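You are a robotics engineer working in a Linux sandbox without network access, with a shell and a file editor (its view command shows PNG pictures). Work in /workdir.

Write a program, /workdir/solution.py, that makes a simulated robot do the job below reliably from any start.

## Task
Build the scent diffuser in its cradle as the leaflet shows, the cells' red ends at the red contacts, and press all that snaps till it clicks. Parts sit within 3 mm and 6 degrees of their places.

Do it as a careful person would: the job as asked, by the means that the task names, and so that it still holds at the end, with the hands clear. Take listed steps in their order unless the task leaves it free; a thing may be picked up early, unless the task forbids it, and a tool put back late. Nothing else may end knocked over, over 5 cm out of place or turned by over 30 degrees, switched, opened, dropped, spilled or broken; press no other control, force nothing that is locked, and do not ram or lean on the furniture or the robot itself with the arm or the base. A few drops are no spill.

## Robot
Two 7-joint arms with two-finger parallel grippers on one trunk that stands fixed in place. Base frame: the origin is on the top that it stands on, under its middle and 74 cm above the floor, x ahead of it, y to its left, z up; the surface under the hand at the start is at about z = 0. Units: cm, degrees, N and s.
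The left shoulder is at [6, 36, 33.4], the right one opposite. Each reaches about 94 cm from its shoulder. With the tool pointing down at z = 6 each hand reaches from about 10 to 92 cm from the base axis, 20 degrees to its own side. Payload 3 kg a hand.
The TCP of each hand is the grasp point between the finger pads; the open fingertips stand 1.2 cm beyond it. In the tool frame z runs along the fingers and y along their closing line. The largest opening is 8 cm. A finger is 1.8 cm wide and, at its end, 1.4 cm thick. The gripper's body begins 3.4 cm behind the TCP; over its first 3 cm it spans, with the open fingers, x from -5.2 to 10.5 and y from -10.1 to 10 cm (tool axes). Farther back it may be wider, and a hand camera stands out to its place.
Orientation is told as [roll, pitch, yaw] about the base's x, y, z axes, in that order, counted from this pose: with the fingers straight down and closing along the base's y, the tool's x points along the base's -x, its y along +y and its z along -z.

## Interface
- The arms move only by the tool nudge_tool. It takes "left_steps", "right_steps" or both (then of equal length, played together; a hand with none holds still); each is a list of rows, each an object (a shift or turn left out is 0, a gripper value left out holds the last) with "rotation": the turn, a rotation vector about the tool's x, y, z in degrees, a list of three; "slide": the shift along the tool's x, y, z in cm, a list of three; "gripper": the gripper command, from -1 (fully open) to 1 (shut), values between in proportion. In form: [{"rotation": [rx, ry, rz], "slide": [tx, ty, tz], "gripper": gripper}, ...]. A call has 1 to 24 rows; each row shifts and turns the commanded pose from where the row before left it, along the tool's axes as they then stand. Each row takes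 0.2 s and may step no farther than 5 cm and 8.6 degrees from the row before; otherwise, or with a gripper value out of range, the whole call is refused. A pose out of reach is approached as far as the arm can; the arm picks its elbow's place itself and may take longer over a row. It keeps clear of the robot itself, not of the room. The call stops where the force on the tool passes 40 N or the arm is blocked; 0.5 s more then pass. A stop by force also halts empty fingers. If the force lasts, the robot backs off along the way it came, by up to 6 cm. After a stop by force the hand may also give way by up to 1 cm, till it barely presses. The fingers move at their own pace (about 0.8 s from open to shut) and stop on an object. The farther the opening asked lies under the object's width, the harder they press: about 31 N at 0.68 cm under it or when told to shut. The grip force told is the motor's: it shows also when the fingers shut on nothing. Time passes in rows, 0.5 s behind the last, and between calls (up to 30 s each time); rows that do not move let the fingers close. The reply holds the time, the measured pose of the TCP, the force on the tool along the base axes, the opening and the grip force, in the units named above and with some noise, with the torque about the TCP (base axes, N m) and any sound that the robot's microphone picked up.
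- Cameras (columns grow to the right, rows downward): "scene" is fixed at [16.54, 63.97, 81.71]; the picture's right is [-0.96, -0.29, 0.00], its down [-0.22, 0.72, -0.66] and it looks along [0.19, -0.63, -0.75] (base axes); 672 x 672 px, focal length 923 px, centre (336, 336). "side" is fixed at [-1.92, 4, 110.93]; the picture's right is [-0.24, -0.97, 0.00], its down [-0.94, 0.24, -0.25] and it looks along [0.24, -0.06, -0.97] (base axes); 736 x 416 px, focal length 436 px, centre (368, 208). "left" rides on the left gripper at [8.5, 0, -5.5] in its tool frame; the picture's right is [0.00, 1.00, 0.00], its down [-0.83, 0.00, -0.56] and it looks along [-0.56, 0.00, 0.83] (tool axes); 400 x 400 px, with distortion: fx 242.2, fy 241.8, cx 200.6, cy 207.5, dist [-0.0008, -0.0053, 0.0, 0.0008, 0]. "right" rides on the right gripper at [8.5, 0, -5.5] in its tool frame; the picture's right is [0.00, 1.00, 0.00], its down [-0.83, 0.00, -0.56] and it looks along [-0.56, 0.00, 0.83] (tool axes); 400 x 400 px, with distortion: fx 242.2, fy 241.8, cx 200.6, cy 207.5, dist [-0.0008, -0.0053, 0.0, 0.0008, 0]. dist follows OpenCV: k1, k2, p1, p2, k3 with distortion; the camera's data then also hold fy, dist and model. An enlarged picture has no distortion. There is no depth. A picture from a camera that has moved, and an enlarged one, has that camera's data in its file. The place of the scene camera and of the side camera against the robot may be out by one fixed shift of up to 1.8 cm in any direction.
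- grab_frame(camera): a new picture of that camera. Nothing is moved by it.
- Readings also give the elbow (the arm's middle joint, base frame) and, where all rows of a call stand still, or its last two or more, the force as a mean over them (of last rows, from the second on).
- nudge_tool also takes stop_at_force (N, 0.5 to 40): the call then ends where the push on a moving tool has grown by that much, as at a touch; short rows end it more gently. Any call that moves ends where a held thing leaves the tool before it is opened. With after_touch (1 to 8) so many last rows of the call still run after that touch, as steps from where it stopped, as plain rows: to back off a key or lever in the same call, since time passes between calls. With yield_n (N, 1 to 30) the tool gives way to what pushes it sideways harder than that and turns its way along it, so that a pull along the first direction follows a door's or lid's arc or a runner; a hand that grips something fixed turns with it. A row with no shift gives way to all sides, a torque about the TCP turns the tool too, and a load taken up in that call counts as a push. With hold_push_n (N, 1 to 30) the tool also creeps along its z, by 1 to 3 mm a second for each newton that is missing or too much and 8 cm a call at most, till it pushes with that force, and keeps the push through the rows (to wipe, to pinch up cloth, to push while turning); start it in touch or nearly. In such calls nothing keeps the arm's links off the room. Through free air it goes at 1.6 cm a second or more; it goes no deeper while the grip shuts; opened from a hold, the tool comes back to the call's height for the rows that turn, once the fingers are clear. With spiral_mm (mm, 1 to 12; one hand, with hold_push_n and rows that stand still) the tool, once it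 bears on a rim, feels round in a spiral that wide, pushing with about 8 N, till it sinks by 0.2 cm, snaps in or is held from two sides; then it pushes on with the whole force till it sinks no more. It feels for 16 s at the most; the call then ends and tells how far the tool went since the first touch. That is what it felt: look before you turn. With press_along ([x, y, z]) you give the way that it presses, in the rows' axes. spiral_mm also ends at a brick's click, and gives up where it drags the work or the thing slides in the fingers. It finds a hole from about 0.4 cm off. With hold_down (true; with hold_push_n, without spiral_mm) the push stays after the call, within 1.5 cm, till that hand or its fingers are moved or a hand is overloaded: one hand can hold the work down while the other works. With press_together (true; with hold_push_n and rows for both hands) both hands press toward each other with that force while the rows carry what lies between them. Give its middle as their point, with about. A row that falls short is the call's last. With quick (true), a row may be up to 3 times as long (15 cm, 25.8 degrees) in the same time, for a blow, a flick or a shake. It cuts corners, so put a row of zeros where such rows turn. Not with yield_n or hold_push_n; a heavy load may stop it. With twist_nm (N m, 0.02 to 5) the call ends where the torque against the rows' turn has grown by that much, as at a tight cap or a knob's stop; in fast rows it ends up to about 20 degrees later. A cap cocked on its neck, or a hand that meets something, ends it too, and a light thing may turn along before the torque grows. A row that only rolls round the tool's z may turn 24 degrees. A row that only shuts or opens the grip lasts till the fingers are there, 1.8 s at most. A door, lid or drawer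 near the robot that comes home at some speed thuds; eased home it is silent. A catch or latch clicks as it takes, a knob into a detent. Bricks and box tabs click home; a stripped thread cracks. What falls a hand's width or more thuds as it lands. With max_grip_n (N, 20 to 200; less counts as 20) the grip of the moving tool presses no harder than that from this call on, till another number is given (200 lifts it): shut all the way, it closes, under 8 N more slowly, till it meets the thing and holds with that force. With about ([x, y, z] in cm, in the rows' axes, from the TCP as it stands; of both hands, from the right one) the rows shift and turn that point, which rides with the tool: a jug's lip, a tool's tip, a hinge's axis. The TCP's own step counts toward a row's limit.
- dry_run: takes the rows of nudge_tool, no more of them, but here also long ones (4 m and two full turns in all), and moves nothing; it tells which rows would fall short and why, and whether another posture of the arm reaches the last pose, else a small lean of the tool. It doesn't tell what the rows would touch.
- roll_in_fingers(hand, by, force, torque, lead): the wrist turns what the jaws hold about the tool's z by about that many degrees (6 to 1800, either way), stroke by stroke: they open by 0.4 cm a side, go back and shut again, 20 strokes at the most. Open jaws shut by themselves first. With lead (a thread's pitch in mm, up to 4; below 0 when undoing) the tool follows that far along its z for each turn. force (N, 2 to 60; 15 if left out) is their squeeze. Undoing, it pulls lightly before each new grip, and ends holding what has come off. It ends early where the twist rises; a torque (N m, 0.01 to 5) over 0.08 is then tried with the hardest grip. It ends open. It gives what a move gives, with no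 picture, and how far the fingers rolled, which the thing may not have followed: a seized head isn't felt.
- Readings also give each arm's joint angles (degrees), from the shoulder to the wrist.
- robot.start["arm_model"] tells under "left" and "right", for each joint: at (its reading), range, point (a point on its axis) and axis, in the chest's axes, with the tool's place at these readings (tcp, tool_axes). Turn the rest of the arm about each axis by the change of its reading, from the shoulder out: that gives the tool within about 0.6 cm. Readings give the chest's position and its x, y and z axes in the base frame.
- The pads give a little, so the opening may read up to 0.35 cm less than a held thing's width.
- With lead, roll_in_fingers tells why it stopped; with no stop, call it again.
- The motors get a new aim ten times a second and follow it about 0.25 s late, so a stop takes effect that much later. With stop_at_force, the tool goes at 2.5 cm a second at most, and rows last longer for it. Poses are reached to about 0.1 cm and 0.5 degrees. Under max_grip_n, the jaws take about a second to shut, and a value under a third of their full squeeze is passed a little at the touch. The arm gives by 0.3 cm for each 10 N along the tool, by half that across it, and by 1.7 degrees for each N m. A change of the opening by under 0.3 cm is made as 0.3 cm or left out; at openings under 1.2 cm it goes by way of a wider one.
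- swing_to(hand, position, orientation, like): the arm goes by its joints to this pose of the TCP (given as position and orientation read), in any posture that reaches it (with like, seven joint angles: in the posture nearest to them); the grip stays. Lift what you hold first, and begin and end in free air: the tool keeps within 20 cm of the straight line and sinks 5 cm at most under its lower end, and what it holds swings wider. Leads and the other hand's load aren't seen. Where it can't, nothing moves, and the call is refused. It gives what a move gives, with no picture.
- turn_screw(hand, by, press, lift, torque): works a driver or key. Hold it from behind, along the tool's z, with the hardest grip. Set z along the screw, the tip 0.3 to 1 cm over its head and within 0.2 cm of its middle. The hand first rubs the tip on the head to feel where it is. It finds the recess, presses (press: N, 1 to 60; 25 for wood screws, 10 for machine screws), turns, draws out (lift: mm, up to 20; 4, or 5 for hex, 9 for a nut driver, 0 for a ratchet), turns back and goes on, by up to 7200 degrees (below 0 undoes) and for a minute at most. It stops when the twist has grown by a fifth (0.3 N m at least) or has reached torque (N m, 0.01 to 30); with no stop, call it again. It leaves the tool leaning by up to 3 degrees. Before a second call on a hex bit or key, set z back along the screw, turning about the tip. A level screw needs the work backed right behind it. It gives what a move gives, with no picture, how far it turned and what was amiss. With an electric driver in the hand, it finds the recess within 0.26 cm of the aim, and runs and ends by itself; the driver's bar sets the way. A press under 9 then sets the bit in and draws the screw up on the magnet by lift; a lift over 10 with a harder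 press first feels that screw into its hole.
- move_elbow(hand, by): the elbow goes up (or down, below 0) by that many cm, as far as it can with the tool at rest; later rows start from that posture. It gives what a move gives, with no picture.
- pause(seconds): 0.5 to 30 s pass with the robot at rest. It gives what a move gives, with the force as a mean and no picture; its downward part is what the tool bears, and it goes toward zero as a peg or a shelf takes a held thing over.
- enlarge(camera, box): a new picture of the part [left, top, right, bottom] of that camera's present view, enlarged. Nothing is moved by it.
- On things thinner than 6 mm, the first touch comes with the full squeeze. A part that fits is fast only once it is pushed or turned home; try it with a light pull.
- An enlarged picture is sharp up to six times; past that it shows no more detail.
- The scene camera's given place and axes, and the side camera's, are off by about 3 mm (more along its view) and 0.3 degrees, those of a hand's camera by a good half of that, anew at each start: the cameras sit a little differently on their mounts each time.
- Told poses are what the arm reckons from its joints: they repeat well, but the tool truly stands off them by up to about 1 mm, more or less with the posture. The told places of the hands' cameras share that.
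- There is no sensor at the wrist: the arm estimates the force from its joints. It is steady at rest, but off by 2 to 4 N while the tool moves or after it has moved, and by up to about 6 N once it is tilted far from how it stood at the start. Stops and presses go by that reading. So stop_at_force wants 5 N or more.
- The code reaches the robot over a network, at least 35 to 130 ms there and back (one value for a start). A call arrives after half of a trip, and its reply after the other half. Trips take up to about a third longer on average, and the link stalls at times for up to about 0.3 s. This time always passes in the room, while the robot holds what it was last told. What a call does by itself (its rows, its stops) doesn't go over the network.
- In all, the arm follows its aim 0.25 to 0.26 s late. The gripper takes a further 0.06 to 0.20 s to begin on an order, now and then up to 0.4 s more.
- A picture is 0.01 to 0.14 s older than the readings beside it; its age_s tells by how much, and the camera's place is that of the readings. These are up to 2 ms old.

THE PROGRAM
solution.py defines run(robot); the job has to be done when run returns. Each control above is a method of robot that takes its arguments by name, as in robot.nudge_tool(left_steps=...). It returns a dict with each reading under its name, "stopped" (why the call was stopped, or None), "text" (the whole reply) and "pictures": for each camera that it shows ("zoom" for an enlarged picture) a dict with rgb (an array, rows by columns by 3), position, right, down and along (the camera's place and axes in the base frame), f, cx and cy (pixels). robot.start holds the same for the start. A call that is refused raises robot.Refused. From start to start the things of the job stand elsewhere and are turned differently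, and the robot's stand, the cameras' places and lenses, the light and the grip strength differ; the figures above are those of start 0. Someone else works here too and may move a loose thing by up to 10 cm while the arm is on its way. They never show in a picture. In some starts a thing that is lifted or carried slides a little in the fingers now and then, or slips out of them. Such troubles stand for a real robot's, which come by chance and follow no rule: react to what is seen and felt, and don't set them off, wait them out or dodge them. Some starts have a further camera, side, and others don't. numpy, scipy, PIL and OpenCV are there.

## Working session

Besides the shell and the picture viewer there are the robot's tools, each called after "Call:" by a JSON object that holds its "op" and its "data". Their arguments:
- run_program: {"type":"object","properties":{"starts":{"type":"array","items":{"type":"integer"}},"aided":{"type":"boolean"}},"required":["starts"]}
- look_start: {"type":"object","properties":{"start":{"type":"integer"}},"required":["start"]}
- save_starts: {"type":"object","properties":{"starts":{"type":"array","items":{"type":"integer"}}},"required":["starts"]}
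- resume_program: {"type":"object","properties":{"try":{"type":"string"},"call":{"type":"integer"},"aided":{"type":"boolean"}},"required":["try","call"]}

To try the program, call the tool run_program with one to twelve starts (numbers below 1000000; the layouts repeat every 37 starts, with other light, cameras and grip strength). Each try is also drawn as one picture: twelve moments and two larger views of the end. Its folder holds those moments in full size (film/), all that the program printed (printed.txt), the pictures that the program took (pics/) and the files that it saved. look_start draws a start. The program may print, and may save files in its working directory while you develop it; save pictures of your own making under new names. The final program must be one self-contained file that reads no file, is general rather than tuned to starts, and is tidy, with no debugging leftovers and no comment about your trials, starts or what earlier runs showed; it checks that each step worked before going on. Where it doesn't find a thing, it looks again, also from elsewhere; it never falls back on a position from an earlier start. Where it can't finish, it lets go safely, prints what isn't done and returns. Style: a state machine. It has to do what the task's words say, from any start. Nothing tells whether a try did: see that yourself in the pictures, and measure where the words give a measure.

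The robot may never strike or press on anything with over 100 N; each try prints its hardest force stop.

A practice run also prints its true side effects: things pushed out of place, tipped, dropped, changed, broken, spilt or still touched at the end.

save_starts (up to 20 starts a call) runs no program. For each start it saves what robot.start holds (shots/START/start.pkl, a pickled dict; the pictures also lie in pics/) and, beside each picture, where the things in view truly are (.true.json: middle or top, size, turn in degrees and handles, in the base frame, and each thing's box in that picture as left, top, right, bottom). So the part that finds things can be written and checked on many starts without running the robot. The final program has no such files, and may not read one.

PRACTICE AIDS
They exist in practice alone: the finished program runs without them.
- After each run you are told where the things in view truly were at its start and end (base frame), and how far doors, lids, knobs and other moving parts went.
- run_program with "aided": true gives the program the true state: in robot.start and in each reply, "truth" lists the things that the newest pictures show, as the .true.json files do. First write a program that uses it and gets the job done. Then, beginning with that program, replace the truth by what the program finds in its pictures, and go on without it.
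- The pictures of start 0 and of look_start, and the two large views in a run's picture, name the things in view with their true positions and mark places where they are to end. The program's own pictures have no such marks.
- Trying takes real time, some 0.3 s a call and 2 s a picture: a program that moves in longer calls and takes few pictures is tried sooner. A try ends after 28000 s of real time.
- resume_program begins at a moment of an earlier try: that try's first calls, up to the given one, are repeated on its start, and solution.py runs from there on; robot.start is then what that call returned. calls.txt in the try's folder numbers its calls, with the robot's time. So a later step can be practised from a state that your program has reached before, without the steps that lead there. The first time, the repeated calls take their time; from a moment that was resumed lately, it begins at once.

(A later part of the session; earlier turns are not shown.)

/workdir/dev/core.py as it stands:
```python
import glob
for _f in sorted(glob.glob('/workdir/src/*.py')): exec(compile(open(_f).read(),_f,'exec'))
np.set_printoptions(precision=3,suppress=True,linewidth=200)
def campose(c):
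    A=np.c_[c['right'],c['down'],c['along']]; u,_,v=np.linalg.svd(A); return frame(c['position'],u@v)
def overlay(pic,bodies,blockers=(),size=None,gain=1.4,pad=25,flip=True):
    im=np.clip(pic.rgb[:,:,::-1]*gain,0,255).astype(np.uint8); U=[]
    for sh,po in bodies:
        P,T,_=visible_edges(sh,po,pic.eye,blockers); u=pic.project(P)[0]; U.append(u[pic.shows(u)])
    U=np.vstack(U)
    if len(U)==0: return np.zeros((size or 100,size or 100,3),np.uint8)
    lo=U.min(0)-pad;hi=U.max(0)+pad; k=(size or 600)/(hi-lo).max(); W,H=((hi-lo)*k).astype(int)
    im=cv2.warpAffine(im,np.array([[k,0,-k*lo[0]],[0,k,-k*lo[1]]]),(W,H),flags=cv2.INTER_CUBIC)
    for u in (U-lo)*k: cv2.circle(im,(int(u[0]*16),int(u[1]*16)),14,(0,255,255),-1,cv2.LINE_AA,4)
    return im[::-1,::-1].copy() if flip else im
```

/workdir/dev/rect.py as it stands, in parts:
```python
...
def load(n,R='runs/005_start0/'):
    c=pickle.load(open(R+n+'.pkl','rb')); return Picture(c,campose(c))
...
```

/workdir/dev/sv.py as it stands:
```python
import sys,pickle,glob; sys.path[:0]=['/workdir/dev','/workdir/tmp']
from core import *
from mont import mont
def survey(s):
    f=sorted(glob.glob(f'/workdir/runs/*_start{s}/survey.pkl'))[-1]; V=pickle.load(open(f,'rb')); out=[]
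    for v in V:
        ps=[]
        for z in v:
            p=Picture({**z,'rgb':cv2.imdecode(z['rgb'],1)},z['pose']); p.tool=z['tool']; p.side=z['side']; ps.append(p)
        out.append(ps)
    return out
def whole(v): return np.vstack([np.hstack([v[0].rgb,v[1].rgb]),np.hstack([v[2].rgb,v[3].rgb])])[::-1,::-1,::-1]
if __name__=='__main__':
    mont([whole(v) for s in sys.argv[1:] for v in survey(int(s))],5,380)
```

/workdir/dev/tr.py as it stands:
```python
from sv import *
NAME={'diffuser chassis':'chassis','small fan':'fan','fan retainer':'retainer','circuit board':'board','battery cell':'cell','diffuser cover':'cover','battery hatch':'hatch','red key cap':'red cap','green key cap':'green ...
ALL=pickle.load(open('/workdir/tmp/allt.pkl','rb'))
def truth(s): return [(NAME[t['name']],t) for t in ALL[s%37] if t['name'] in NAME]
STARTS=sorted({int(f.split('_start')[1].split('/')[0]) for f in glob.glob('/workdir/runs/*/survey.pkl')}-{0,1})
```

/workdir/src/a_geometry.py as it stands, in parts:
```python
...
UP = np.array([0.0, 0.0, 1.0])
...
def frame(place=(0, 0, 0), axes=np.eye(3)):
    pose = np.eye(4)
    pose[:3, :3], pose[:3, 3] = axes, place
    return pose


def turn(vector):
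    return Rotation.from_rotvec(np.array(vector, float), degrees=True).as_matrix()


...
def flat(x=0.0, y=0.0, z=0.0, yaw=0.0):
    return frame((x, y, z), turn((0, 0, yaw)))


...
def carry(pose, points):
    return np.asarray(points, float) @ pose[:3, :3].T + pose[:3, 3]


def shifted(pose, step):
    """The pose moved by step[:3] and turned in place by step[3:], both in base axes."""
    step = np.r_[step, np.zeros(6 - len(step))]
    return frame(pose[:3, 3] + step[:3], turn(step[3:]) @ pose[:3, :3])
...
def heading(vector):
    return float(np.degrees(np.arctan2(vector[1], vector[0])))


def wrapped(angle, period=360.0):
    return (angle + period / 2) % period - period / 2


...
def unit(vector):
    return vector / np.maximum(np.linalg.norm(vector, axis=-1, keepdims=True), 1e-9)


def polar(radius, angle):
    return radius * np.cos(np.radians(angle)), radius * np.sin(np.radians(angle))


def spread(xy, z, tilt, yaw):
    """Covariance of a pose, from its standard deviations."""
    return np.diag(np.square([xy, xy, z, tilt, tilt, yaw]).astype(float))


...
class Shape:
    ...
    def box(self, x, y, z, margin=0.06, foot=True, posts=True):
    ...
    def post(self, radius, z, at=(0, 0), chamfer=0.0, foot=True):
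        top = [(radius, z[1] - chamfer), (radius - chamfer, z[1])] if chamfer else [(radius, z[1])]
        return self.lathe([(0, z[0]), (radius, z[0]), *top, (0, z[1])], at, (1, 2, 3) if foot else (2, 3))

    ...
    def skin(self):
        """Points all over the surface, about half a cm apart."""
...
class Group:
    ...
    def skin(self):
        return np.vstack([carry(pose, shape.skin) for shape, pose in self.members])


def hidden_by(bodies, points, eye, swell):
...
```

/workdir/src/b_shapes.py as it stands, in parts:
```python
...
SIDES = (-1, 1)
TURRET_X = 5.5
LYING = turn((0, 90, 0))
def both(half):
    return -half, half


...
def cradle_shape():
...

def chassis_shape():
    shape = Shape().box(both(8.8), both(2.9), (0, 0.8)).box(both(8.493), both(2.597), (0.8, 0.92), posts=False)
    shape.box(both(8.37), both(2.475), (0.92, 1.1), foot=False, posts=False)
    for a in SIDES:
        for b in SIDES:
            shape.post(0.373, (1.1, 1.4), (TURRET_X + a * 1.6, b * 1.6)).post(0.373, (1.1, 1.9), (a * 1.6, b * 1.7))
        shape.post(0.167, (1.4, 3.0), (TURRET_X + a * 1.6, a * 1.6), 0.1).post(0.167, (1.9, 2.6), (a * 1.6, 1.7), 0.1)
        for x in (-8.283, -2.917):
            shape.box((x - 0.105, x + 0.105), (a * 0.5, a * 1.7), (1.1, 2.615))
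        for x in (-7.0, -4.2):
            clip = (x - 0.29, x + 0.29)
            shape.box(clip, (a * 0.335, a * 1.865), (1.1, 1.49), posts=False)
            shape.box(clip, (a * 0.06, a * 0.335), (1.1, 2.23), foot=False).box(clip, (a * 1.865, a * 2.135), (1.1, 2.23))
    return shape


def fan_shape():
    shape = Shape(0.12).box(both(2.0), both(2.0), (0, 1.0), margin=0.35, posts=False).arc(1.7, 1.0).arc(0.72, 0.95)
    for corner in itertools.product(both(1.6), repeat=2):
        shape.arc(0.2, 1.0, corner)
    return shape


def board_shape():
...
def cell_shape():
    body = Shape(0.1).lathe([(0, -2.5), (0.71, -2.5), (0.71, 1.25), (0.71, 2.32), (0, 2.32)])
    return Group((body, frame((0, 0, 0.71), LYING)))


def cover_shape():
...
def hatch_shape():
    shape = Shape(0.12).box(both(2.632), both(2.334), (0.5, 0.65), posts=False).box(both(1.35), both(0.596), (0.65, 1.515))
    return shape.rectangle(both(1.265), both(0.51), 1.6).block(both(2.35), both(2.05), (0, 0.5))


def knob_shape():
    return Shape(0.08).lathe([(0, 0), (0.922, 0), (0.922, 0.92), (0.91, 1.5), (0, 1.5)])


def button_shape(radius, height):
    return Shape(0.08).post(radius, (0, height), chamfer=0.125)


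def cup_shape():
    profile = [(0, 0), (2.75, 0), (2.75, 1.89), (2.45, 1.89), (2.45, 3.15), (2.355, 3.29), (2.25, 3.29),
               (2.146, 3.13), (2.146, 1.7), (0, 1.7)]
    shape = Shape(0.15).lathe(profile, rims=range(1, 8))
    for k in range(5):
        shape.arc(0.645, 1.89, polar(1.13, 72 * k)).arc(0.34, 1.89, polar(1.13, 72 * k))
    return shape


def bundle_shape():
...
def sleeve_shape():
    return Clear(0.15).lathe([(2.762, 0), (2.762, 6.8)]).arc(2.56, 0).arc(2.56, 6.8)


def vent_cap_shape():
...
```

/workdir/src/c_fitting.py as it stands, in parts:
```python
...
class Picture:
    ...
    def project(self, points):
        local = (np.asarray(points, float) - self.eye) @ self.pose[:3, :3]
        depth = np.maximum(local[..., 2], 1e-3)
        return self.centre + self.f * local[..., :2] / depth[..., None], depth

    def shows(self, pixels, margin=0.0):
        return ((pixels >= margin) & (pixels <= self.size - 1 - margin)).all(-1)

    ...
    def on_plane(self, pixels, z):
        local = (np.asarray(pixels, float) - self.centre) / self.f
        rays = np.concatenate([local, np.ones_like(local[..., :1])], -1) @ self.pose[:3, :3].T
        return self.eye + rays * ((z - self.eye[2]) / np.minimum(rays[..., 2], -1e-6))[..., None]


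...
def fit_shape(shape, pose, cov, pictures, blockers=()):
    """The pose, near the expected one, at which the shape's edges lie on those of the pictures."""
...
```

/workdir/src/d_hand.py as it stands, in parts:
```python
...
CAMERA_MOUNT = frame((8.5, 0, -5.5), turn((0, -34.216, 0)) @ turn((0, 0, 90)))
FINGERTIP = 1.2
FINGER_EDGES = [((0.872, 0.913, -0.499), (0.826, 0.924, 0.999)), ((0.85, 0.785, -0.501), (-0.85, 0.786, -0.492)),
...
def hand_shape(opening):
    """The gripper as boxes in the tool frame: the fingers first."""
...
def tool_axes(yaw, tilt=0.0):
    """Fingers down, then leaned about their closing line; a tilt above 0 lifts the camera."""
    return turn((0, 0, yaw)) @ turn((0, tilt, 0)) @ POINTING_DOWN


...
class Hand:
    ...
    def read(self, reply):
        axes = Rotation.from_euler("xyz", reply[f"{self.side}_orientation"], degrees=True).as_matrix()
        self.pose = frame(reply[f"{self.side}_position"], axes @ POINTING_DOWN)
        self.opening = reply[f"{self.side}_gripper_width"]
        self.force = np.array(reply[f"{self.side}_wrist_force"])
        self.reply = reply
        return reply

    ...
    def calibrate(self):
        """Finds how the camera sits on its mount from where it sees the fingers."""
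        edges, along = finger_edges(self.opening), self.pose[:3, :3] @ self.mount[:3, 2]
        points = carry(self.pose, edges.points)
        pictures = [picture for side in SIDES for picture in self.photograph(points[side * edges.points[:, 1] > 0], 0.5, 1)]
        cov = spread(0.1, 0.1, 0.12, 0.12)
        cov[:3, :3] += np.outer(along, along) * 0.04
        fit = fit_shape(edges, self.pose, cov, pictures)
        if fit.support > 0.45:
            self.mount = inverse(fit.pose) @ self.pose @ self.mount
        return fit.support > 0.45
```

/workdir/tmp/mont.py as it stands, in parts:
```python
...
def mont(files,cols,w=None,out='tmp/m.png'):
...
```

View /workdir/tmp/m.png

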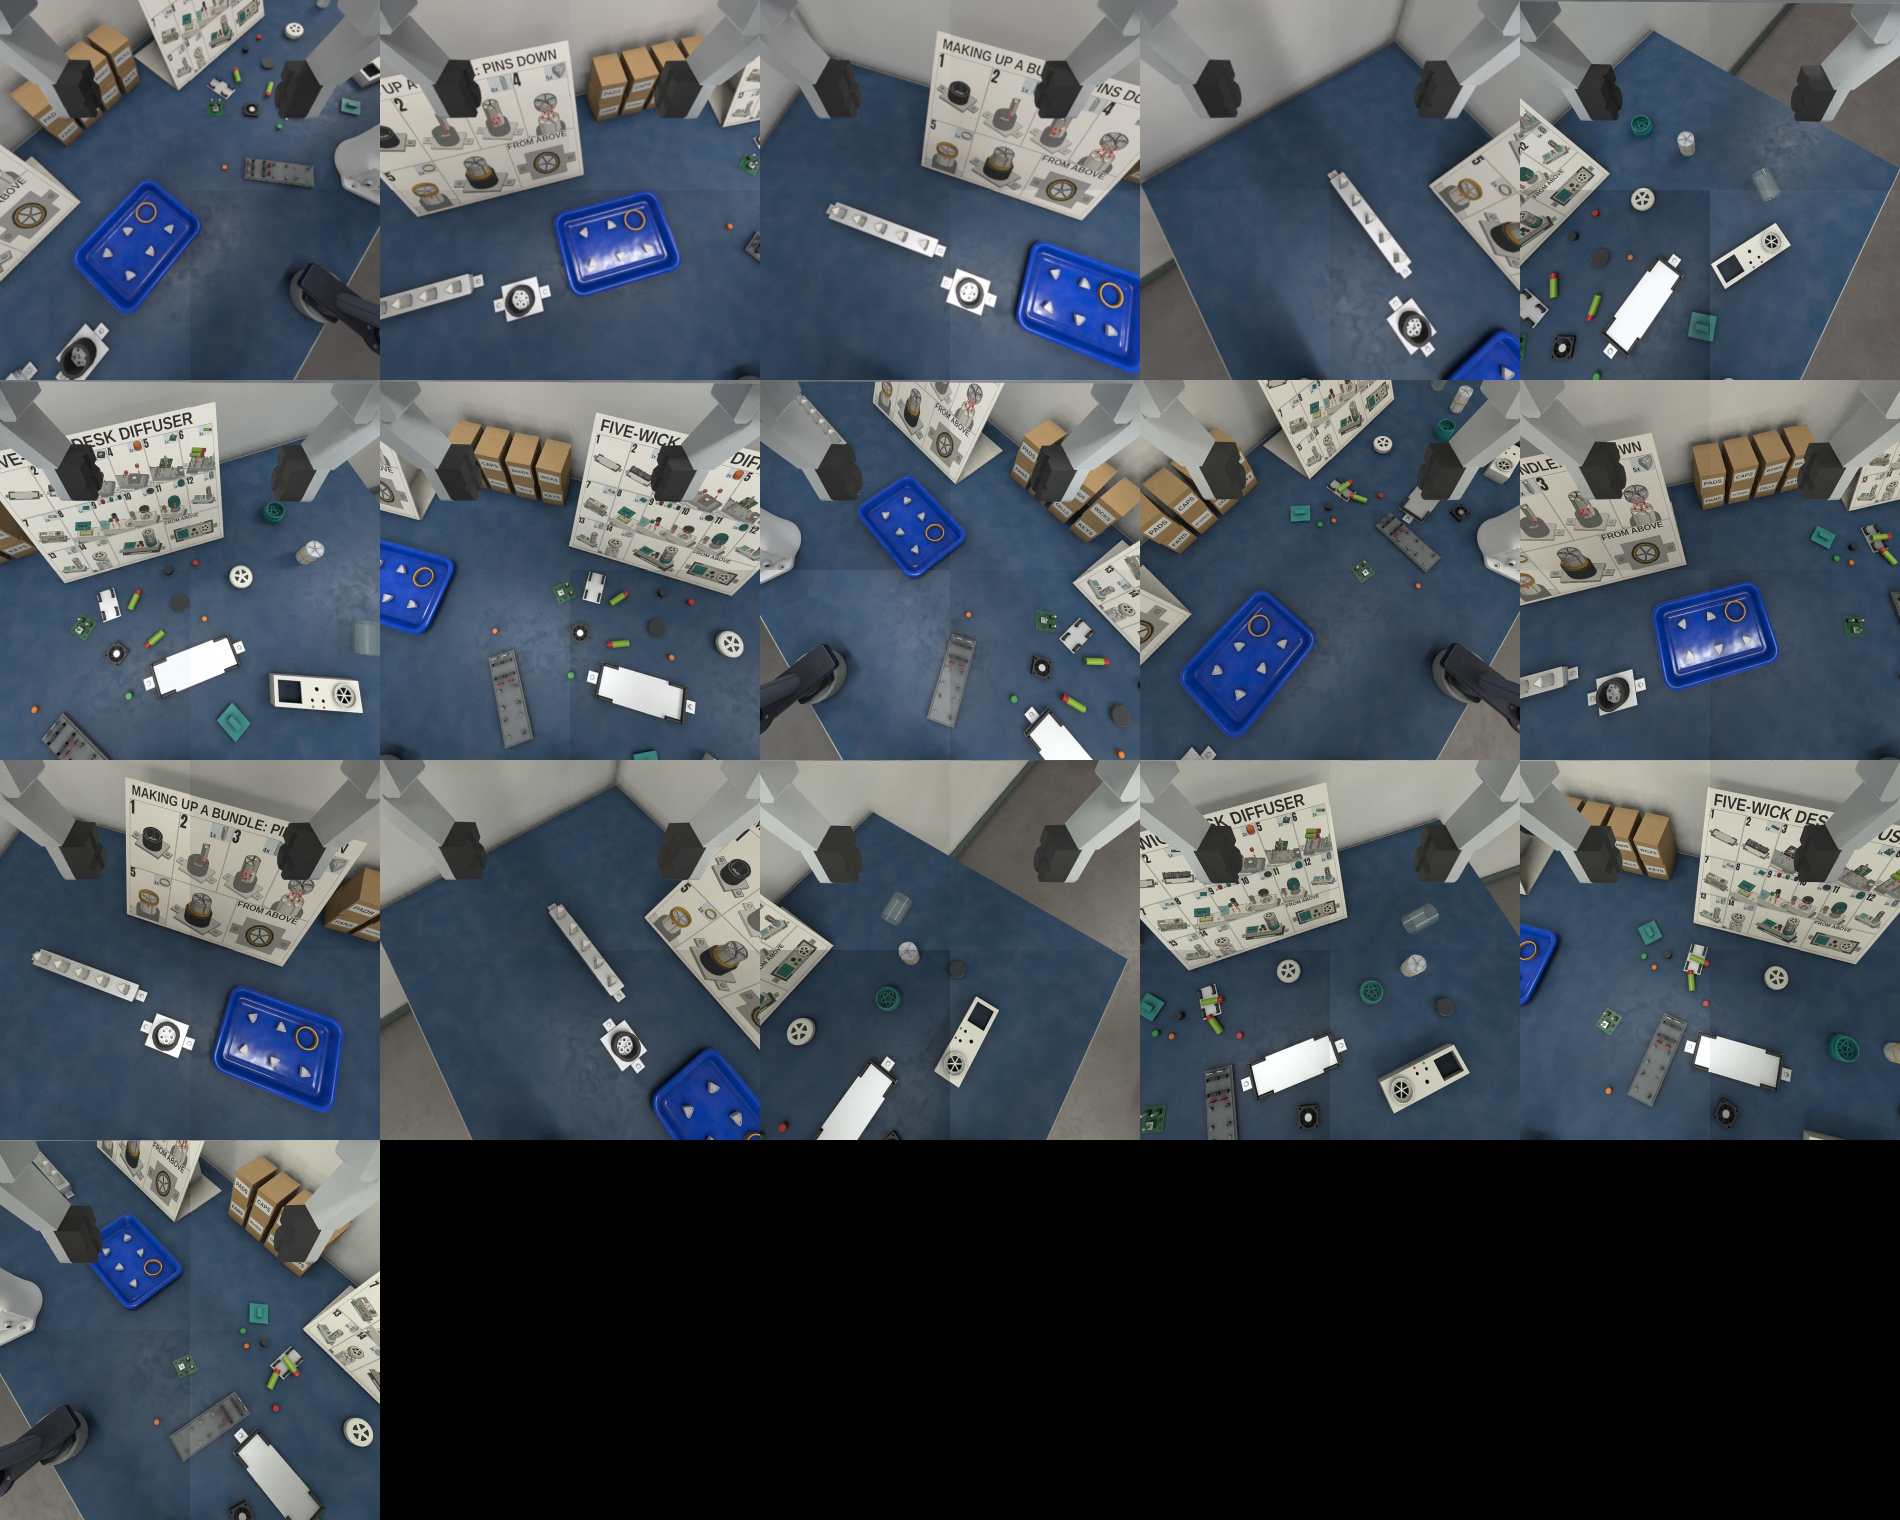

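View /workdir/start0/pics/000_scene.png

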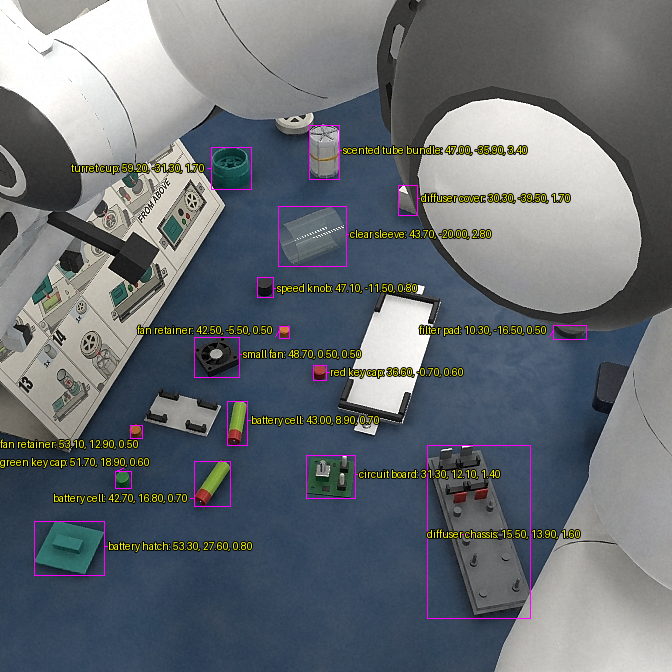

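```bash
cd /workdir && python - <<'E'
import pickle,collections
A=pickle.load(open('/workdir/tmp/allt.pkl','rb'))
c=collections.Counter((t['name'],t['tilt'],t['foot_top_z'][0]) for a in A.values() for t in a)
for k,v in sorted(c.items()): print(k,v)
E
python - <<'E'
import sys; sys.path[:0]=['/workdir/dev']
from tr import *
s=57; V=survey(s); print(V[0][0].rgb.shape,V[0][0].f)
ims=[]
for s in (57,58,60,40):
    V=survey(s); c=[t for n,t in truth(s) if n=='cell']; P=np.mean([t['centre'] for t in c],0) if s!=40 else np.array([49,-30,0.5])
    best=sorted([(np.linalg.norm(p.eye-P),i,p) for i,p in enumerate(sum(V,[])) if p.shows(p.project(P)[0],40)])
    for _,_,p in best[:2]:
        u=p.project(P)[0]; ims.append(cv2.resize(cv2.getRectSubPix(p.rgb,(160,160),tuple(map(float,u))),None,fx=2.8,fy=2.8,interpolation=cv2.INTER_CUBIC)[::-1,::-1,::-1])
mont(ims,4)
E
```

```text
('battery cell', 0, 0.0) 69
('battery cell', 0, 0.3) 1
('battery cell', 0, 0.7) 1
('battery cell', 45, -0.3) 1
('battery cell', 68, 0.1) 1
('battery cell', 69, -0.2) 1
('battery hatch', 0, 0.0) 37
('circuit board', 0, 0.0) 37
('clear sleeve', 90, 0.0) 37
('diffuser chassis', 0, 0.0) 37
('diffuser cover', 0, 0.0) 37
('fan retainer', 0, 0.0) 74
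('filter pad', 0, 0.0) 37
('green key cap', 0, 0.0) 37
('red key cap', 0, 0.0) 37
('scented tube bundle', 180, 0.0) 37
('small fan', 0, 0.0) 37
('speed knob', 0, 0.0) 37
('turret cup', 0, 0.0) 37
(400, 400, 3) 476.9
```

View /workdir/tmp/m.png

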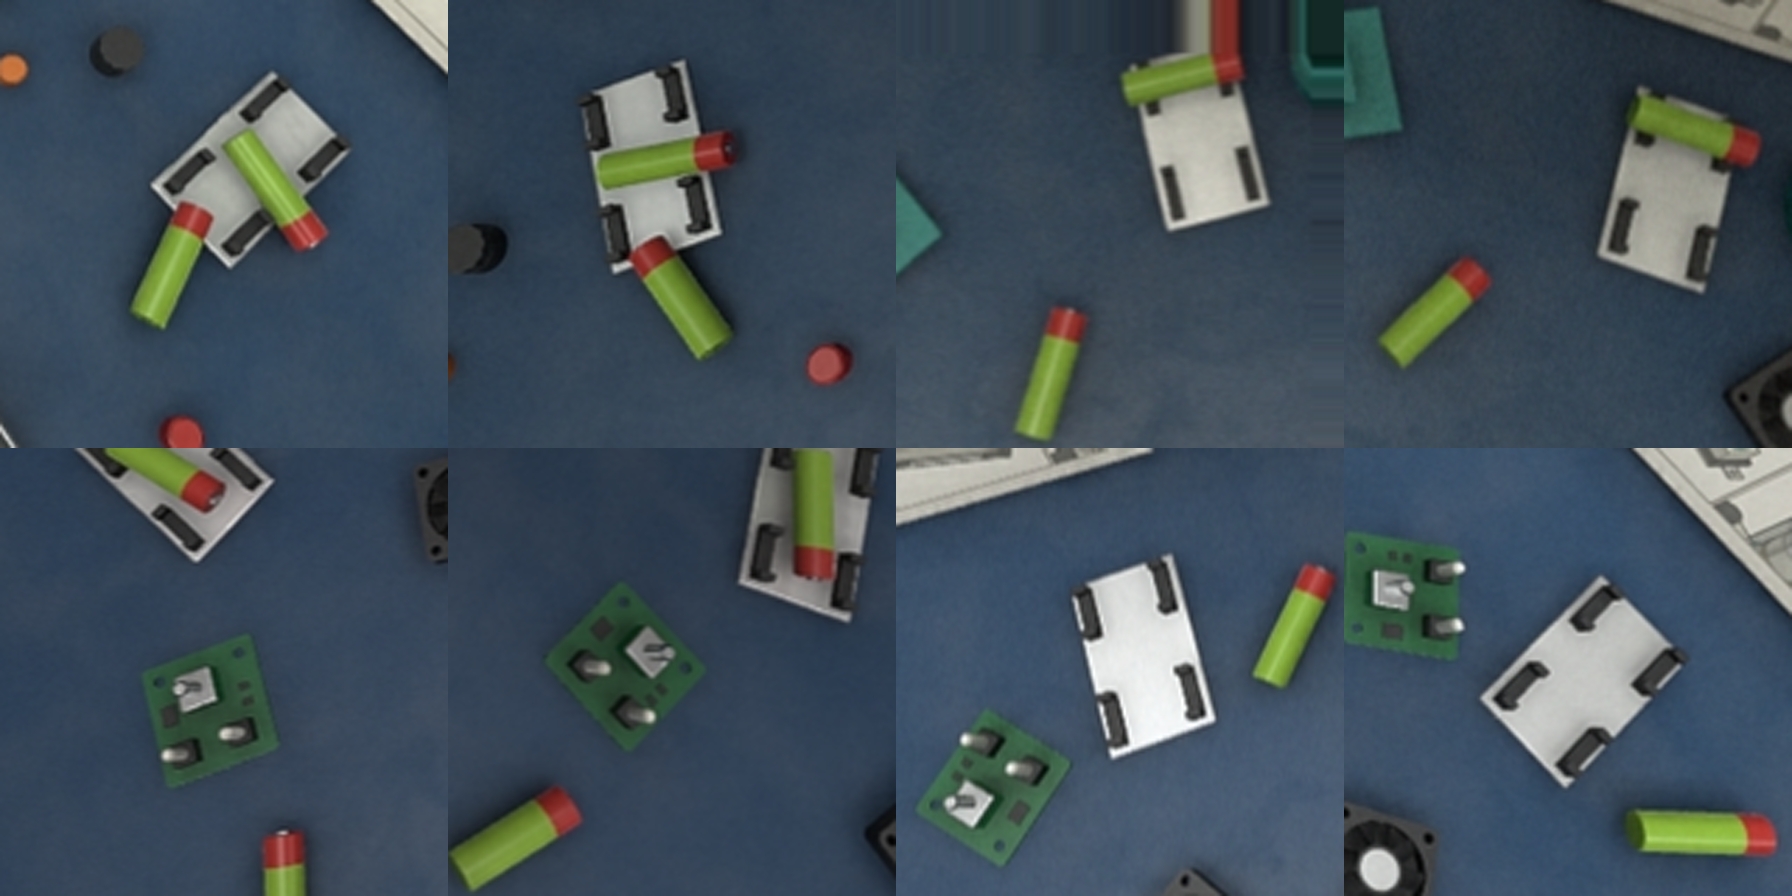

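```bash
cd /workdir && mkdir -p old && cp -r src old/src_ctx3 && python - <<'E'
import re
p='src/a_geometry.py'; s=open(p).read()
s=s.replace('''def spread(xy, z, tilt, yaw):
    """Covariance of a pose, from its standard deviations."""
    return np.diag(np.square([xy, xy, z, tilt, tilt, yaw]).astype(float))
''','''def spread(shifts, turns, axes=np.eye(3)):
    """Covariance of a pose, from its standard deviations along and about the given axes."""
    root = np.kron(np.eye(2), axes) * np.r_[shifts, turns]
    return root @ root.T
''')
s=s.replace('''    return np.asarray(points, float) @ pose[:3, :3].T + pose[:3, 3]
''','''    return np.asarray(points, float) @ pose[:3, :3].T + pose[:3, 3]


def raised(pose, height):
    return flat(z=height) @ pose
''')
open(p,'w').write(s)
p='src/d_hand.py'; s=open(p).read()
s=s.replace("spread(0.1, 0.1, 0.12, 0.12)","spread([0.1] * 3, [0.12] * 3)")
open(p,'w').write(s)
p='src/b_shapes.py'; s=open(p).read()
s=s.replace('''def chassis_shape():''','''def rack_shape():
    shape = Shape().box(both(3.7), both(2.17), (0, 0.3), posts=False)
    for a, b in itertools.product(SIDES, SIDES):
        across = (b * 1.3, b * 1.9)
        shape.box((a * 1.55, a * 3.25), across, (0.3, 0.7), posts=False)
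        shape.box((a * 1.25, a * 1.55), across, (0.3, 1.4), foot=False).box((a * 3.25, a * 3.55), across, (0.3, 1.4), foot=False)
    return shape


def chassis_shape():''')
s=s.replace('''def cup_shape():''','''def filter_shape(width=4.0):
    """The soft pad, squeezed to this width along its y."""
    shape = Shape(0.12).post(2.0, (0, 0.9))
    if width < 4.0:
        squeeze = (1, width / 4.0, 1)
        shape.points, shape.tangents = shape.points * squeeze, unit(shape.tangents * squeeze)
        shape.cones, shape.flanks = [(0, 0, width / 2, 0, width / 2, 0.9), (0, 0, width / 2, 0.9, 0, 0.9)], []
    return shape


def cup_shape():''')
open(p,'w').write(s)
E
cat > src/e_kit.py <<'E'

# ----------------------------------------------------------------------------
# What is known of each kind of thing, and the leaflet's steps
# ----------------------------------------------------------------------------

LEANS = (0, -12, 15, 30, 45)


@dataclass(eq=False)
class Grip:
    pose: np.ndarray  # of the tool, in the part's frame
    width: float
    final: bool       # whether the part can be put in its seat this way


def grips(point, width, yaws=(0,), slides=(0,), final=True):
    """Ways to take a part at the point: straight from above, and leaning or slid along x to move it about."""
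    found = []
    for yaw, lean, slide in itertools.product(yaws, LEANS, slides):
        cosine, sine = polar(1.0, lean)
        lift = FINGERTIP * (cosine - 1) + FINGER_WIDTH / 2 * abs(sine)
        pose = frame(np.add(point, (slide, 0, lift)), tool_axes(yaw, lean))
        found.append(Grip(pose, width, final and lean == 0 and slide == 0))
    return found


@dataclass(eq=False)
class Kind:
    name: str
    shape: Shape
    colour: str
    period: float = 0                         # the turn about z that leaves it the same; 0 where it is round
    grips: list = field(default_factory=list)
    marks: tuple = ()                         # patches that tell it apart: colour, middle, radius
    rests: tuple = (np.eye(4),)               # the ways in which it may lie on the table
    reversible: bool = False                  # whether it is the same upside down

    @cached_property
    def height(self):
        return self.shape.skin[:, 2].max()

    @cached_property
    def twins(self):
        """The moves that leave the part as it was."""
        twins = [flat(yaw=yaw) for yaw in np.arange(0, 360, self.period or 15)]
        if self.reversible:
            twins += [frame((0, 0, self.height), turn((180, 0, 0))) @ twin for twin in twins]
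        return np.array(twins)


def on_its_side(radius, height):
    return frame((-height / 2, 0, radius), LYING)


ALONG, ACROSS, FIFTHS = (0, 180), (90, 270), (0, 18, 36, 54)
CRADLE = Kind("cradle", cradle_shape(), "white", 180, marks=[("dark", (a * 9.17, 0, 1.2), 0.25) for a in SIDES])
RACK = Kind("cell rack", rack_shape(), "white", 180,
            marks=[("dark", (a * 2.4, b * 1.6, 0.8), 0.25) for a in SIDES for b in SIDES])
CHASSIS = Kind("chassis", chassis_shape(), "grey", 360, grips((-0.5, 0, 1.35), 5.8, ALONG, (0, -4.5, 5.5)),
               marks=[("red", (-2.92, b * 1.1, 2.0), 0.4) for b in SIDES])
FAN = Kind("fan", fan_shape(), "dark", 90, grips((0, 0, 1.4), 4.0), marks=[("white", (0, 0, 1.0), 0.45)])
RETAINER = Kind("fan retainer", button_shape(0.6, 0.9), "orange", 0, grips((0, 0, 1.4), 1.2))
BOARD = Kind("circuit board", board_shape(), "green", 360, grips((0, 0.45, 1.55), 1.36, ACROSS),
             marks=[("pale", (0, 0.8, 1.16), 0.55)] + [("neutral", (a * 1.1, -1.3, 0.9), 0.35) for a in SIDES])
CELL = Kind("cell", cell_shape(), "lime", 360,
            grips((0, 0, 1.65), 1.42, ALONG, (0, -1.6, 1.6)) + grips((0, 0, 1.5), 5.0, ACROSS, final=False),
            marks=[("red", (1.8, 0, 1.1), 0.4)])
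COVER = Kind("cover", cover_shape(), "white", 360, grips((0, 0, 2.4), 5.8, ALONG, (0, -5, 5)),
             marks=[("not white", (-5.6, 0, 2.9), 1.7)])
HATCH = Kind("battery hatch", hatch_shape(), "teal", 180,
             grips((0, 0, 2.03), 1.19) + grips((0, 0, 2.03), 2.7, (90,), final=False), marks=[("teal", (0, 0, 1.6), 1.2)])
RED_CAP = Kind("red key cap", button_shape(0.7, 1.1), "red", 0, grips((0, 0, 1.4), 1.4))
GREEN_CAP = Kind("green key cap", button_shape(0.7, 1.1), "green", 0, grips((0, 0, 1.4), 1.4))
KNOB = Kind("speed knob", knob_shape(), "dark", 0, grips((0, 0, 1.5), 1.85))
FILTER = Kind("filter pad", filter_shape(), "dark", 0, grips((0, 0, 1.7), 4.0), marks=[("dark", (0, 0, 0.9), 0.6)])
CUP = Kind("turret cup", cup_shape(), "teal", 72, grips((0, 0, 1.7), 5.5, FIFTHS))
BUNDLE = Kind("tube bundle", bundle_shape(), "pale", 72, grips((0, 0, 6.4), 3.96, (90, 126)),
              marks=[("pale", (0, 0, 6.8), 1.6)])
SLEEVE = Kind("clear sleeve", sleeve_shape(), "hazy", 0,
              grips((0, 0, 6.0), 5.52) + [Grip(frame((0, 0, 5.6), tool_axes(0, -42)), 5.52, False)],
              rests=(np.eye(4), on_its_side(2.762, 6.8)), reversible=True)
VENT_CAP = Kind("vent cap", vent_cap_shape(), "white", 72, grips((0, 0, 2.0), 5.53, FIFTHS))


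@dataclass(eq=False)
class Step:
    kind: Kind
    seat: tuple           # in the chassis' frame
    depth: float          # how far the part goes in
    snaps: bool = True
    straddle: float = 0   # the opening at which the fingertips bear on the part
    let_go: float = 0     # how far above the seat the fingers run out of room


LEAFLET = [
    Step(CHASSIS, (0, 0, 0), 0.7, snaps=False),
    Step(FAN, (TURRET_X, 0, 1.4), 1.6, snaps=False),
    Step(RETAINER, (TURRET_X + 1.6, 1.6, 2.4), 0.6),
    Step(RETAINER, (TURRET_X - 1.6, -1.6, 2.4), 0.6),
    Step(BOARD, (0, 0, 1.9), 0.7, snaps=False),
    Step(CELL, (-5.6, 1.1, 1.5), 1.4),
    Step(CELL, (-5.6, -1.1, 1.5), 1.4, let_go=1.05),
    Step(COVER, (0, 0, 0.8), 3.9, straddle=3.6),
    Step(HATCH, (-5.6, 0, 3.3), 0.5),
    Step(RED_CAP, (1.1, -1.3, 3.9), 0.8),
    Step(GREEN_CAP, (-1.1, -1.3, 3.9), 0.8),
    Step(KNOB, (0, 0.8, 3.9), 0.9),
    Step(FILTER, (TURRET_X, 0, 3.7), 0.5, snaps=False),
    Step(CUP, (TURRET_X, 0, 3.7), 0.9, straddle=3.6),
    Step(BUNDLE, (TURRET_X, 0, 4.88), 2.3, snaps=False),
    Step(SLEEVE, (TURRET_X, 0, 5.6), 6.1, straddle=4.2),
    Step(VENT_CAP, (TURRET_X, 0, 11.83), 0.7),
]
CRADLE_FLOOR = 0.6


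@dataclass(eq=False)
class Thing:
    kind: Kind
    pose: np.ndarray
    rating: float = 1.0

    def points(self):
        return carry(self.pose, self.kind.shape.skin)

    def body(self):
        return self.kind.shape, self.pose
E
sed -i 's/^FINGERTIP = 1.2/FINGERTIP, FINGER_WIDTH = 1.2, 1.8/' src/d_hand.py
cat > src/f_finding.py <<'E'

# ----------------------------------------------------------------------------
# Finding things by colour and outline
# ----------------------------------------------------------------------------

ANY = (-9, 9)
COLOURS = {  # ranges of log brightness, blueness and greenness, counted from the table's
    "table": ((-9, 0.6), (-0.27, 0.45), (-0.13, 0.13)),
    "neutral": (ANY, (-0.9, -0.27), (-0.15, 0.15)),
    "dark": ((-9, 0.3), (-0.9, -0.27), (-0.15, 0.15)),
    "grey": ((-0.3, 0.8), (-0.9, -0.3), (-0.15, 0.15)),
    "hazy": ((0.15, 1.2), (-0.7, -0.17), (-0.15, 0.15)),
    "pale": ((0.25, 9), (-1.0, -0.3), (-0.15, 0.15)),
    "white": ((0.55, 9), (-1.0, -0.3), (-0.15, 0.15)),
    "not white": ((-9, 0.4), ANY, ANY),
    "orange": (ANY, (-9, -1.0), (-0.22, 0.22)),
    "red": (ANY, (-9, -0.85), (-9, -0.22)),
    "lime": (ANY, (-9, -0.75), (0.28, 9)),
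    "green": (ANY, (-0.75, -0.05), (0.2, 9)),
    "teal": (ANY, (-0.05, 0.7), (0.17, 9)),
}
BITS = {name: 1 << k for k, name in enumerate(["seen", *COLOURS])}


def colour_bits(picture):
    """For each pixel the colours that it may be; none where the hand is in the way."""
    red, green, blue = np.log(picture.soft + 6).transpose(2, 0, 1)
    tone = np.dstack([(red + green + blue) / 3, blue - red, green - (red + blue) / 2])
    bluish = (np.abs(tone[..., 1] - 0.74) < 0.41) & (np.abs(tone[..., 2]) < 0.15)
    tone -= np.median(tone[bluish], axis=0) if bluish.mean() > 0.02 else (np.median(tone[..., 0]) - 0.8, 0.55, 0.02)
    bits = np.full(bluish.shape, BITS["seen"], np.uint16)
    for name, ranges in COLOURS.items():
        low, high = np.transpose(ranges)
        bits[cv2.inRange(tone, low.astype(float), high.astype(float)) > 0] |= BITS[name]
    coarse = np.dstack(np.meshgrid(*(np.linspace(0, size - 1, 80) for size in picture.size)))
    hand = hidden_by([picture.hand], picture.on_plane(coarse, 0).reshape(-1, 3), picture.eye, 0.15)
    bits[cv2.resize(hand.reshape(80, 80).astype(np.float32), tuple(picture.size)) > 0] = 0
    return bits


class Grid:
    """Square cells over the table; the pose is that of the first cell."""

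    def __init__(self, pose, extent, cell):
        self.pose, self.cell = pose, cell
        self.size = tuple(int(length / cell) + 1 for length in extent)

    def lay(self, image, picture, z):
        """The picture's image as it falls on the cells at this height."""
        lens = np.array([[picture.f, 0, picture.centre[0]], [0, picture.f, picture.centre[1]], [0, 0, 1]])
        cells = np.c_[self.pose[:3, :2] * self.cell, self.pose[:3, 3] + z * UP - picture.eye]
        return cv2.warpPerspective(image, lens @ picture.pose[:3, :3].T @ cells, self.size,
                                   flags=cv2.INTER_NEAREST | cv2.WARP_INVERSE_MAP)

    def places(self, rows, columns, z=0.0):
        return carry(self.pose, np.stack(np.broadcast_arrays(columns * self.cell, rows * self.cell, z), -1))


def disc(radius):
    return cv2.getStructuringElement(cv2.MORPH_ELLIPSE, (2 * int(round(radius)) + 1,) * 2)


def outline(points):
    return cv2.convexHull(np.round(np.asarray(points)[:, :2] * 16).astype(np.int32))


class Finder:
    """Looks for things on the table in a set of pictures."""

    def __init__(self, pictures, grid):
        self.pictures, self.grid, self.shares = pictures, grid, {}
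        self.bits = [colour_bits(picture) for picture in pictures]

    def share(self, colour, z):
        """For each cell the share of its views that show the colour, and whether it is seen at all."""
        key = colour, round(z * 4) / 4
        if key not in self.shares:
            hits, seen = np.zeros((2, *self.grid.size[::-1]), np.float32)
            for picture, bits in zip(self.pictures, self.bits):
                laid = self.grid.lay(bits, picture, key[1])
                hits += (laid & BITS[colour]) > 0
                seen += laid > 0
            self.shares[key] = hits / np.maximum(seen, 1), np.minimum(seen, 1)
        return self.shares[key]

    @staticmethod
    def mean_under(mask, layer):
        values, seen = (cv2.filter2D(image, -1, mask / np.float32(mask.sum())) for image in layer)
        return np.clip(values / np.maximum(seen, 0.6), 0, 1)

    def likeness(self, kind, pose):
        """For each cell how well the colours there suit the kind, lying as in the pose."""
        cell, points = self.grid.cell, carry(pose, kind.shape.skin)
        half = int(np.abs(points[:, :2]).max() / cell) + 6
        foot = cv2.fillConvexPoly(np.zeros((2 * half + 1,) * 2, np.uint8), outline(points / cell + half), 1, shift=4)
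        inside, ring = cv2.erode(foot, disc(1)), cv2.dilate(foot, disc(4)) - cv2.dilate(foot, disc(1))
        own, (table, seen) = self.share(kind.colour, points[:, 2].mean()), self.share("table", 0)
        score = self.mean_under(inside, own) * (1 - 0.7 * self.mean_under(ring, own))
        score *= 0.2 + 0.8 * self.mean_under(ring, (np.minimum(2.5 * table, 1), seen)) ** 2
        for colour, group in itertools.groupby(kind.marks, lambda mark: mark[0]):
            patches = np.zeros_like(foot)
            for _, middle, radius in group:
                x, y, z = carry(pose, middle)
                cv2.circle(patches, (round(x / cell) + half, round(y / cell) + half), round(radius / cell), 1, -1)
            score *= 0.25 + 0.75 * self.mean_under(patches, self.share(colour, z))
        return score

    def guesses(self, kind, count):
        """The likeliest poses of the kind, with their scores."""
        found = []
        for rest in kind.rests:
            period = kind.period if rest[2, 2] > 0.9 else 180
            size = np.abs(carry(rest, kind.shape.skin)[:, :2]).max()
            yaws = np.arange(0, period, np.clip(35 / size, 4, 15)) if period > 72 else [0]
            best, turns = np.zeros((2, *self.grid.size[::-1]), np.float32)
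            for yaw in yaws:
                score = self.likeness(kind, flat(yaw=yaw) @ rest)
                turns[score > best] = yaw
                best = np.maximum(best, score)
            for _ in range(count):
                row, column = np.unravel_index(best.argmax(), best.shape)
                place = self.grid.places(row, column)
                found.append((float(best[row, column]), flat(*place, turns[row, column]) @ rest))
                cv2.circle(best, (int(column), int(row)), int(max(0.7 * size, 1.2) / self.grid.cell), 0, -1)
        return sorted(found, key=lambda guess: -guess[0])

    def nearest_pictures(self, points):
        showing = [picture for picture in self.pictures if picture.shows(picture.project(points)[0]).mean() > 0.15]
        return sorted(showing, key=lambda picture: np.linalg.norm(picture.eye - points.mean(0)))[:5]

    def examine(self, kind, score, pose):
        pictures = self.nearest_pictures(carry(pose, kind.shape.skin))
        hands = [picture.hand for picture in pictures]
        doubt = 20 if kind.period == 72 else 5
        fit = fit_shape(kind.shape, pose, resting_spread(kind, pose, 0.3, doubt), pictures)
        return Thing(kind, fit.pose, score * fit.support)

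    def find(self, kinds):
        """One thing for each entry of the list, as far as they show; no two in one place."""
        candidates = []
        for kind in dict.fromkeys(kinds):
            guesses = self.guesses(kind, kinds.count(kind) + 2)
            least = max(0.04, 0.3 * guesses[kinds.count(kind) - 1][0])
            candidates += [self.examine(kind, score, pose) for score, pose in guesses if score > least]
        self.candidates = candidates
        wanted, found = list(kinds), []
        for thing in sorted(candidates, key=lambda thing: -thing.rating):
            if thing.kind in wanted and thing.rating > 0.04 and not any(overlap(thing, other) for other in found):
                wanted.remove(thing.kind)
                found.append(thing)
        return found


def resting_spread(kind, pose, shift, yaw):
    """How far the pose of a thing on the table may be off."""
    upright = abs(pose[2, 2]) > 0.7
    return spread((shift, shift, 0.06), (0.15, 0.15, 0.01 if upright and not kind.period else yaw))


def overlap(a, b):
    if {a.kind, b.kind} == {CELL, RACK}:
        return False
    hulls = [cv2.convexHull(thing.points()[:, :2].astype(np.float32)) for thing in (a, b)]
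    return cv2.intersectConvexConvex(*hulls)[0] > 0.3 * min(map(cv2.contourArea, hulls))
E
python - <<'E'
p='/workdir/dev/sv.py'; s=open(p).read()
s=s.replace("p.side=z['side'];","p.side=z['side']; p.hand=(hand_shape(8),z['tool']);")
open(p,'w').write(s)
p='/workdir/dev/tr.py'; s=open(p).read()
s+='''
KN={'chassis':CHASSIS,'fan':FAN,'retainer':RETAINER,'board':BOARD,'cell':CELL,'cover':COVER,'hatch':HATCH,'red cap':RED_CAP,'green cap':GREEN_CAP,'knob':KNOB,'filter':FILTER,'cup':CUP,'bundle':BUNDLE,'sleeve':SLEEVE,'vent cap':VENT_CAP}
'''
open(p,'w').write(s)
E
cat > dev/t_find.py <<'E'
from tr import *
import time
kinds=[CRADLE,RACK]+[s.kind for s in LEAFLET]
def test(s):
    t0=time.time(); F=Finder(sum(survey(s),[]),Grid(flat(-8,-100),(90,180),.25)); found=F.find(kinds); T=truth(s); out=[f'== {s} {time.time()-t0:.0f}s found {len(found)}']
    for k in dict.fromkeys(kinds):
        tr=[t for n,t in T if KN[n] is k]; line=f'{k.name[:10]:10s}'
        for th in [x for x in found if x.kind is k]:
            c=carry(th.pose,(0,0,k.height/2))
            if tr:
                t=min(tr,key=lambda t:np.hypot(*(c[:2]-t['centre'][:2]))); e=np.hypot(*(c[:2]-t['centre'][:2])); a=wrapped(heading(th.pose[:3,0])-t['yaw'],k.period or 1) if k not in(SLEEVE,BUNDLE) else 0
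                line+=f' [{th.rating:.2f} e{e:.2f} a{a:.0f}{" BAD" if e>.3 or abs(a)>5 else ""}]'
            else: line+=f' [{th.rating:.2f} {c[:2].round(0)} {heading(th.pose[:3,0]):.0f}]'
        line+=' others '+' '.join(f'{x.rating:.2f}' for x in F.candidates if x.kind is k and x not in found)
        out.append(line)
    pickle.dump([(t.kind.name,t.pose) for t in found],open(f'/workdir/tmp/found_{s}.pkl','wb'))
    return '\n'.join(out)
if __name__=='__main__':
    for s in sys.argv[1:]: print(test(int(s)))
E
python dev/t_find.py 40 57
```

```text
== 40 30s found 19
cradle     [0.34 [ 30. -46.] 90] others 0.08 0.03
cell rack  [0.28 [ 49. -31.] 180] others 0.06 0.06
chassis    [0.20 e0.20 a0] others 0.07 0.03
fan        [0.32 e0.18 a-1] others 
fan retain [0.50 e0.31 a-0 BAD] [0.40 e0.19 a0] others 
circuit bo [0.22 e0.25 a0] others 
cell       [0.30 e0.21 a-0] [0.28 e0.25 a0] others 
cover      [0.35 e0.20 a0] others 0.18 0.08
battery ha [0.32 e0.24 a0] others 0.18 0.14
red key ca [0.46 e0.21 a0] others 0.16 0.15
green key  [0.44 e0.21 a0] others 0.10 0.09
speed knob [0.37 e0.31 a0 BAD] others 0.11 0.10
filter pad [0.26 e0.20 a0] others 0.13 0.09
turret cup [0.22 e0.27 a6 BAD] others 0.13 0.14
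tube bundl [0.25 e0.18 a0] others 0.24 0.08
clear slee [0.42 e0.37 a0 BAD] others 0.20 0.10 0.13 0.17 0.08
vent cap   [0.37 [ 45. -63.] -11] others 0.14 0.11
== 57 31s found 19
cradle     [0.50 [ 29. -36.] 90] others 0.07 0.04
cell rack  [0.13 [ 49. -21.] -180] others 0.06 0.08
chassis    [0.25 e0.08 a0] others 0.08 0.03
fan        [0.33 e0.08 a-1] others 
fan retain [0.53 e0.08 a-0] [0.53 e0.09 a-0] others 0.13 0.12
circuit bo [0.19 e0.06 a0] others 
cell       [0.19 e0.02 a-1] [0.10 e0.07 a3] others 0.06 0.02
cover      [0.38 e0.16 a0] others 0.14 0.09
battery ha [0.58 e0.10 a-1] others 0.22 0.14
red key ca [0.47 e0.11 a-0] others 0.13
green key  [0.51 e0.10 a0] others 0.12
speed knob [0.40 e0.04 a0] others 0.13 0.13
filter pad [0.27 e0.21 a0] others 0.09 0.09
turret cup [0.33 e0.10 a3] others 0.17 0.09
tube bundl [0.24 e0.23 a0] others 0.10 0.17
clear slee [0.13 e51.21 a0 BAD] others 0.19 0.11 0.09 0.13 0.18
vent cap   [0.43 [ 49. -41.] -11] others 0.17 0.07
```

```bash
cd /workdir && cat > dev/t_share.py <<'E'
from tr import *
def show(s,kind,cols):
    F=Finder(sum(survey(s),[]),Grid(flat(-8,-100),(90,180),.25)); ims=[]
    for c,z in cols: ims.append(cv2.cvtColor((F.share(c,z)[0]*255).astype(np.uint8),8))
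    G=F.guesses(kind,3); ov=[]
    for sc,p in G:
        t=F.examine(kind,sc,p); print(s,'score %.2f sup %.2f'%(sc,t.rating/sc),carry(t.pose,(0,0,kind.height/2)).round(1),t.pose[:3,2].round(1))
        ov.append(overlay(F.nearest_pictures(t.points())[0],[t.body()],size=240))
    print([t for n,t in truth(s) if KN[n] is kind])
    return [i.transpose(1,0,2)[::-1,::-1] for i in ims],ov
if __name__=='__main__':
    a,b=show(57,SLEEVE,[('hazy',3.4),('table',0)])
    mont(b,6,None,'tmp/o.png'); mont(a+[cv2.imread('tmp/o.png')],1)
E
python dev/t_share.py
```

```text
57 score 0.68 sup 0.28 [ 40.4 -69.3   3.4] [-0. -0.  1.]
57 score 0.65 sup 0.17 [   1.8 -100.7    2.8] [1. 0. 0.]
57 score 0.65 sup 0.20 [   5.2 -100.7    2.8] [ 1. -0.  0.]
57 score 0.65 sup 0.14 [  15.4 -100.7    2.8] [ 1.  -0.1 -0. ]
57 score 0.53 sup 0.25 [ 39.3 -67.8   3.4] [-0. -0.  1.]
57 score 0.52 sup 0.34 [ 49.4 -41.    3.4] [-0. -0.  1.]
[{'name': 'clear sleeve', 'centre': [50.2, -76.2, 2.8], 'size': [5.6, 5.6, 6.8], 'yaw': -169.0, 'tilt': 90, 'foot_top_z': [0.0, 5.6]}]
```

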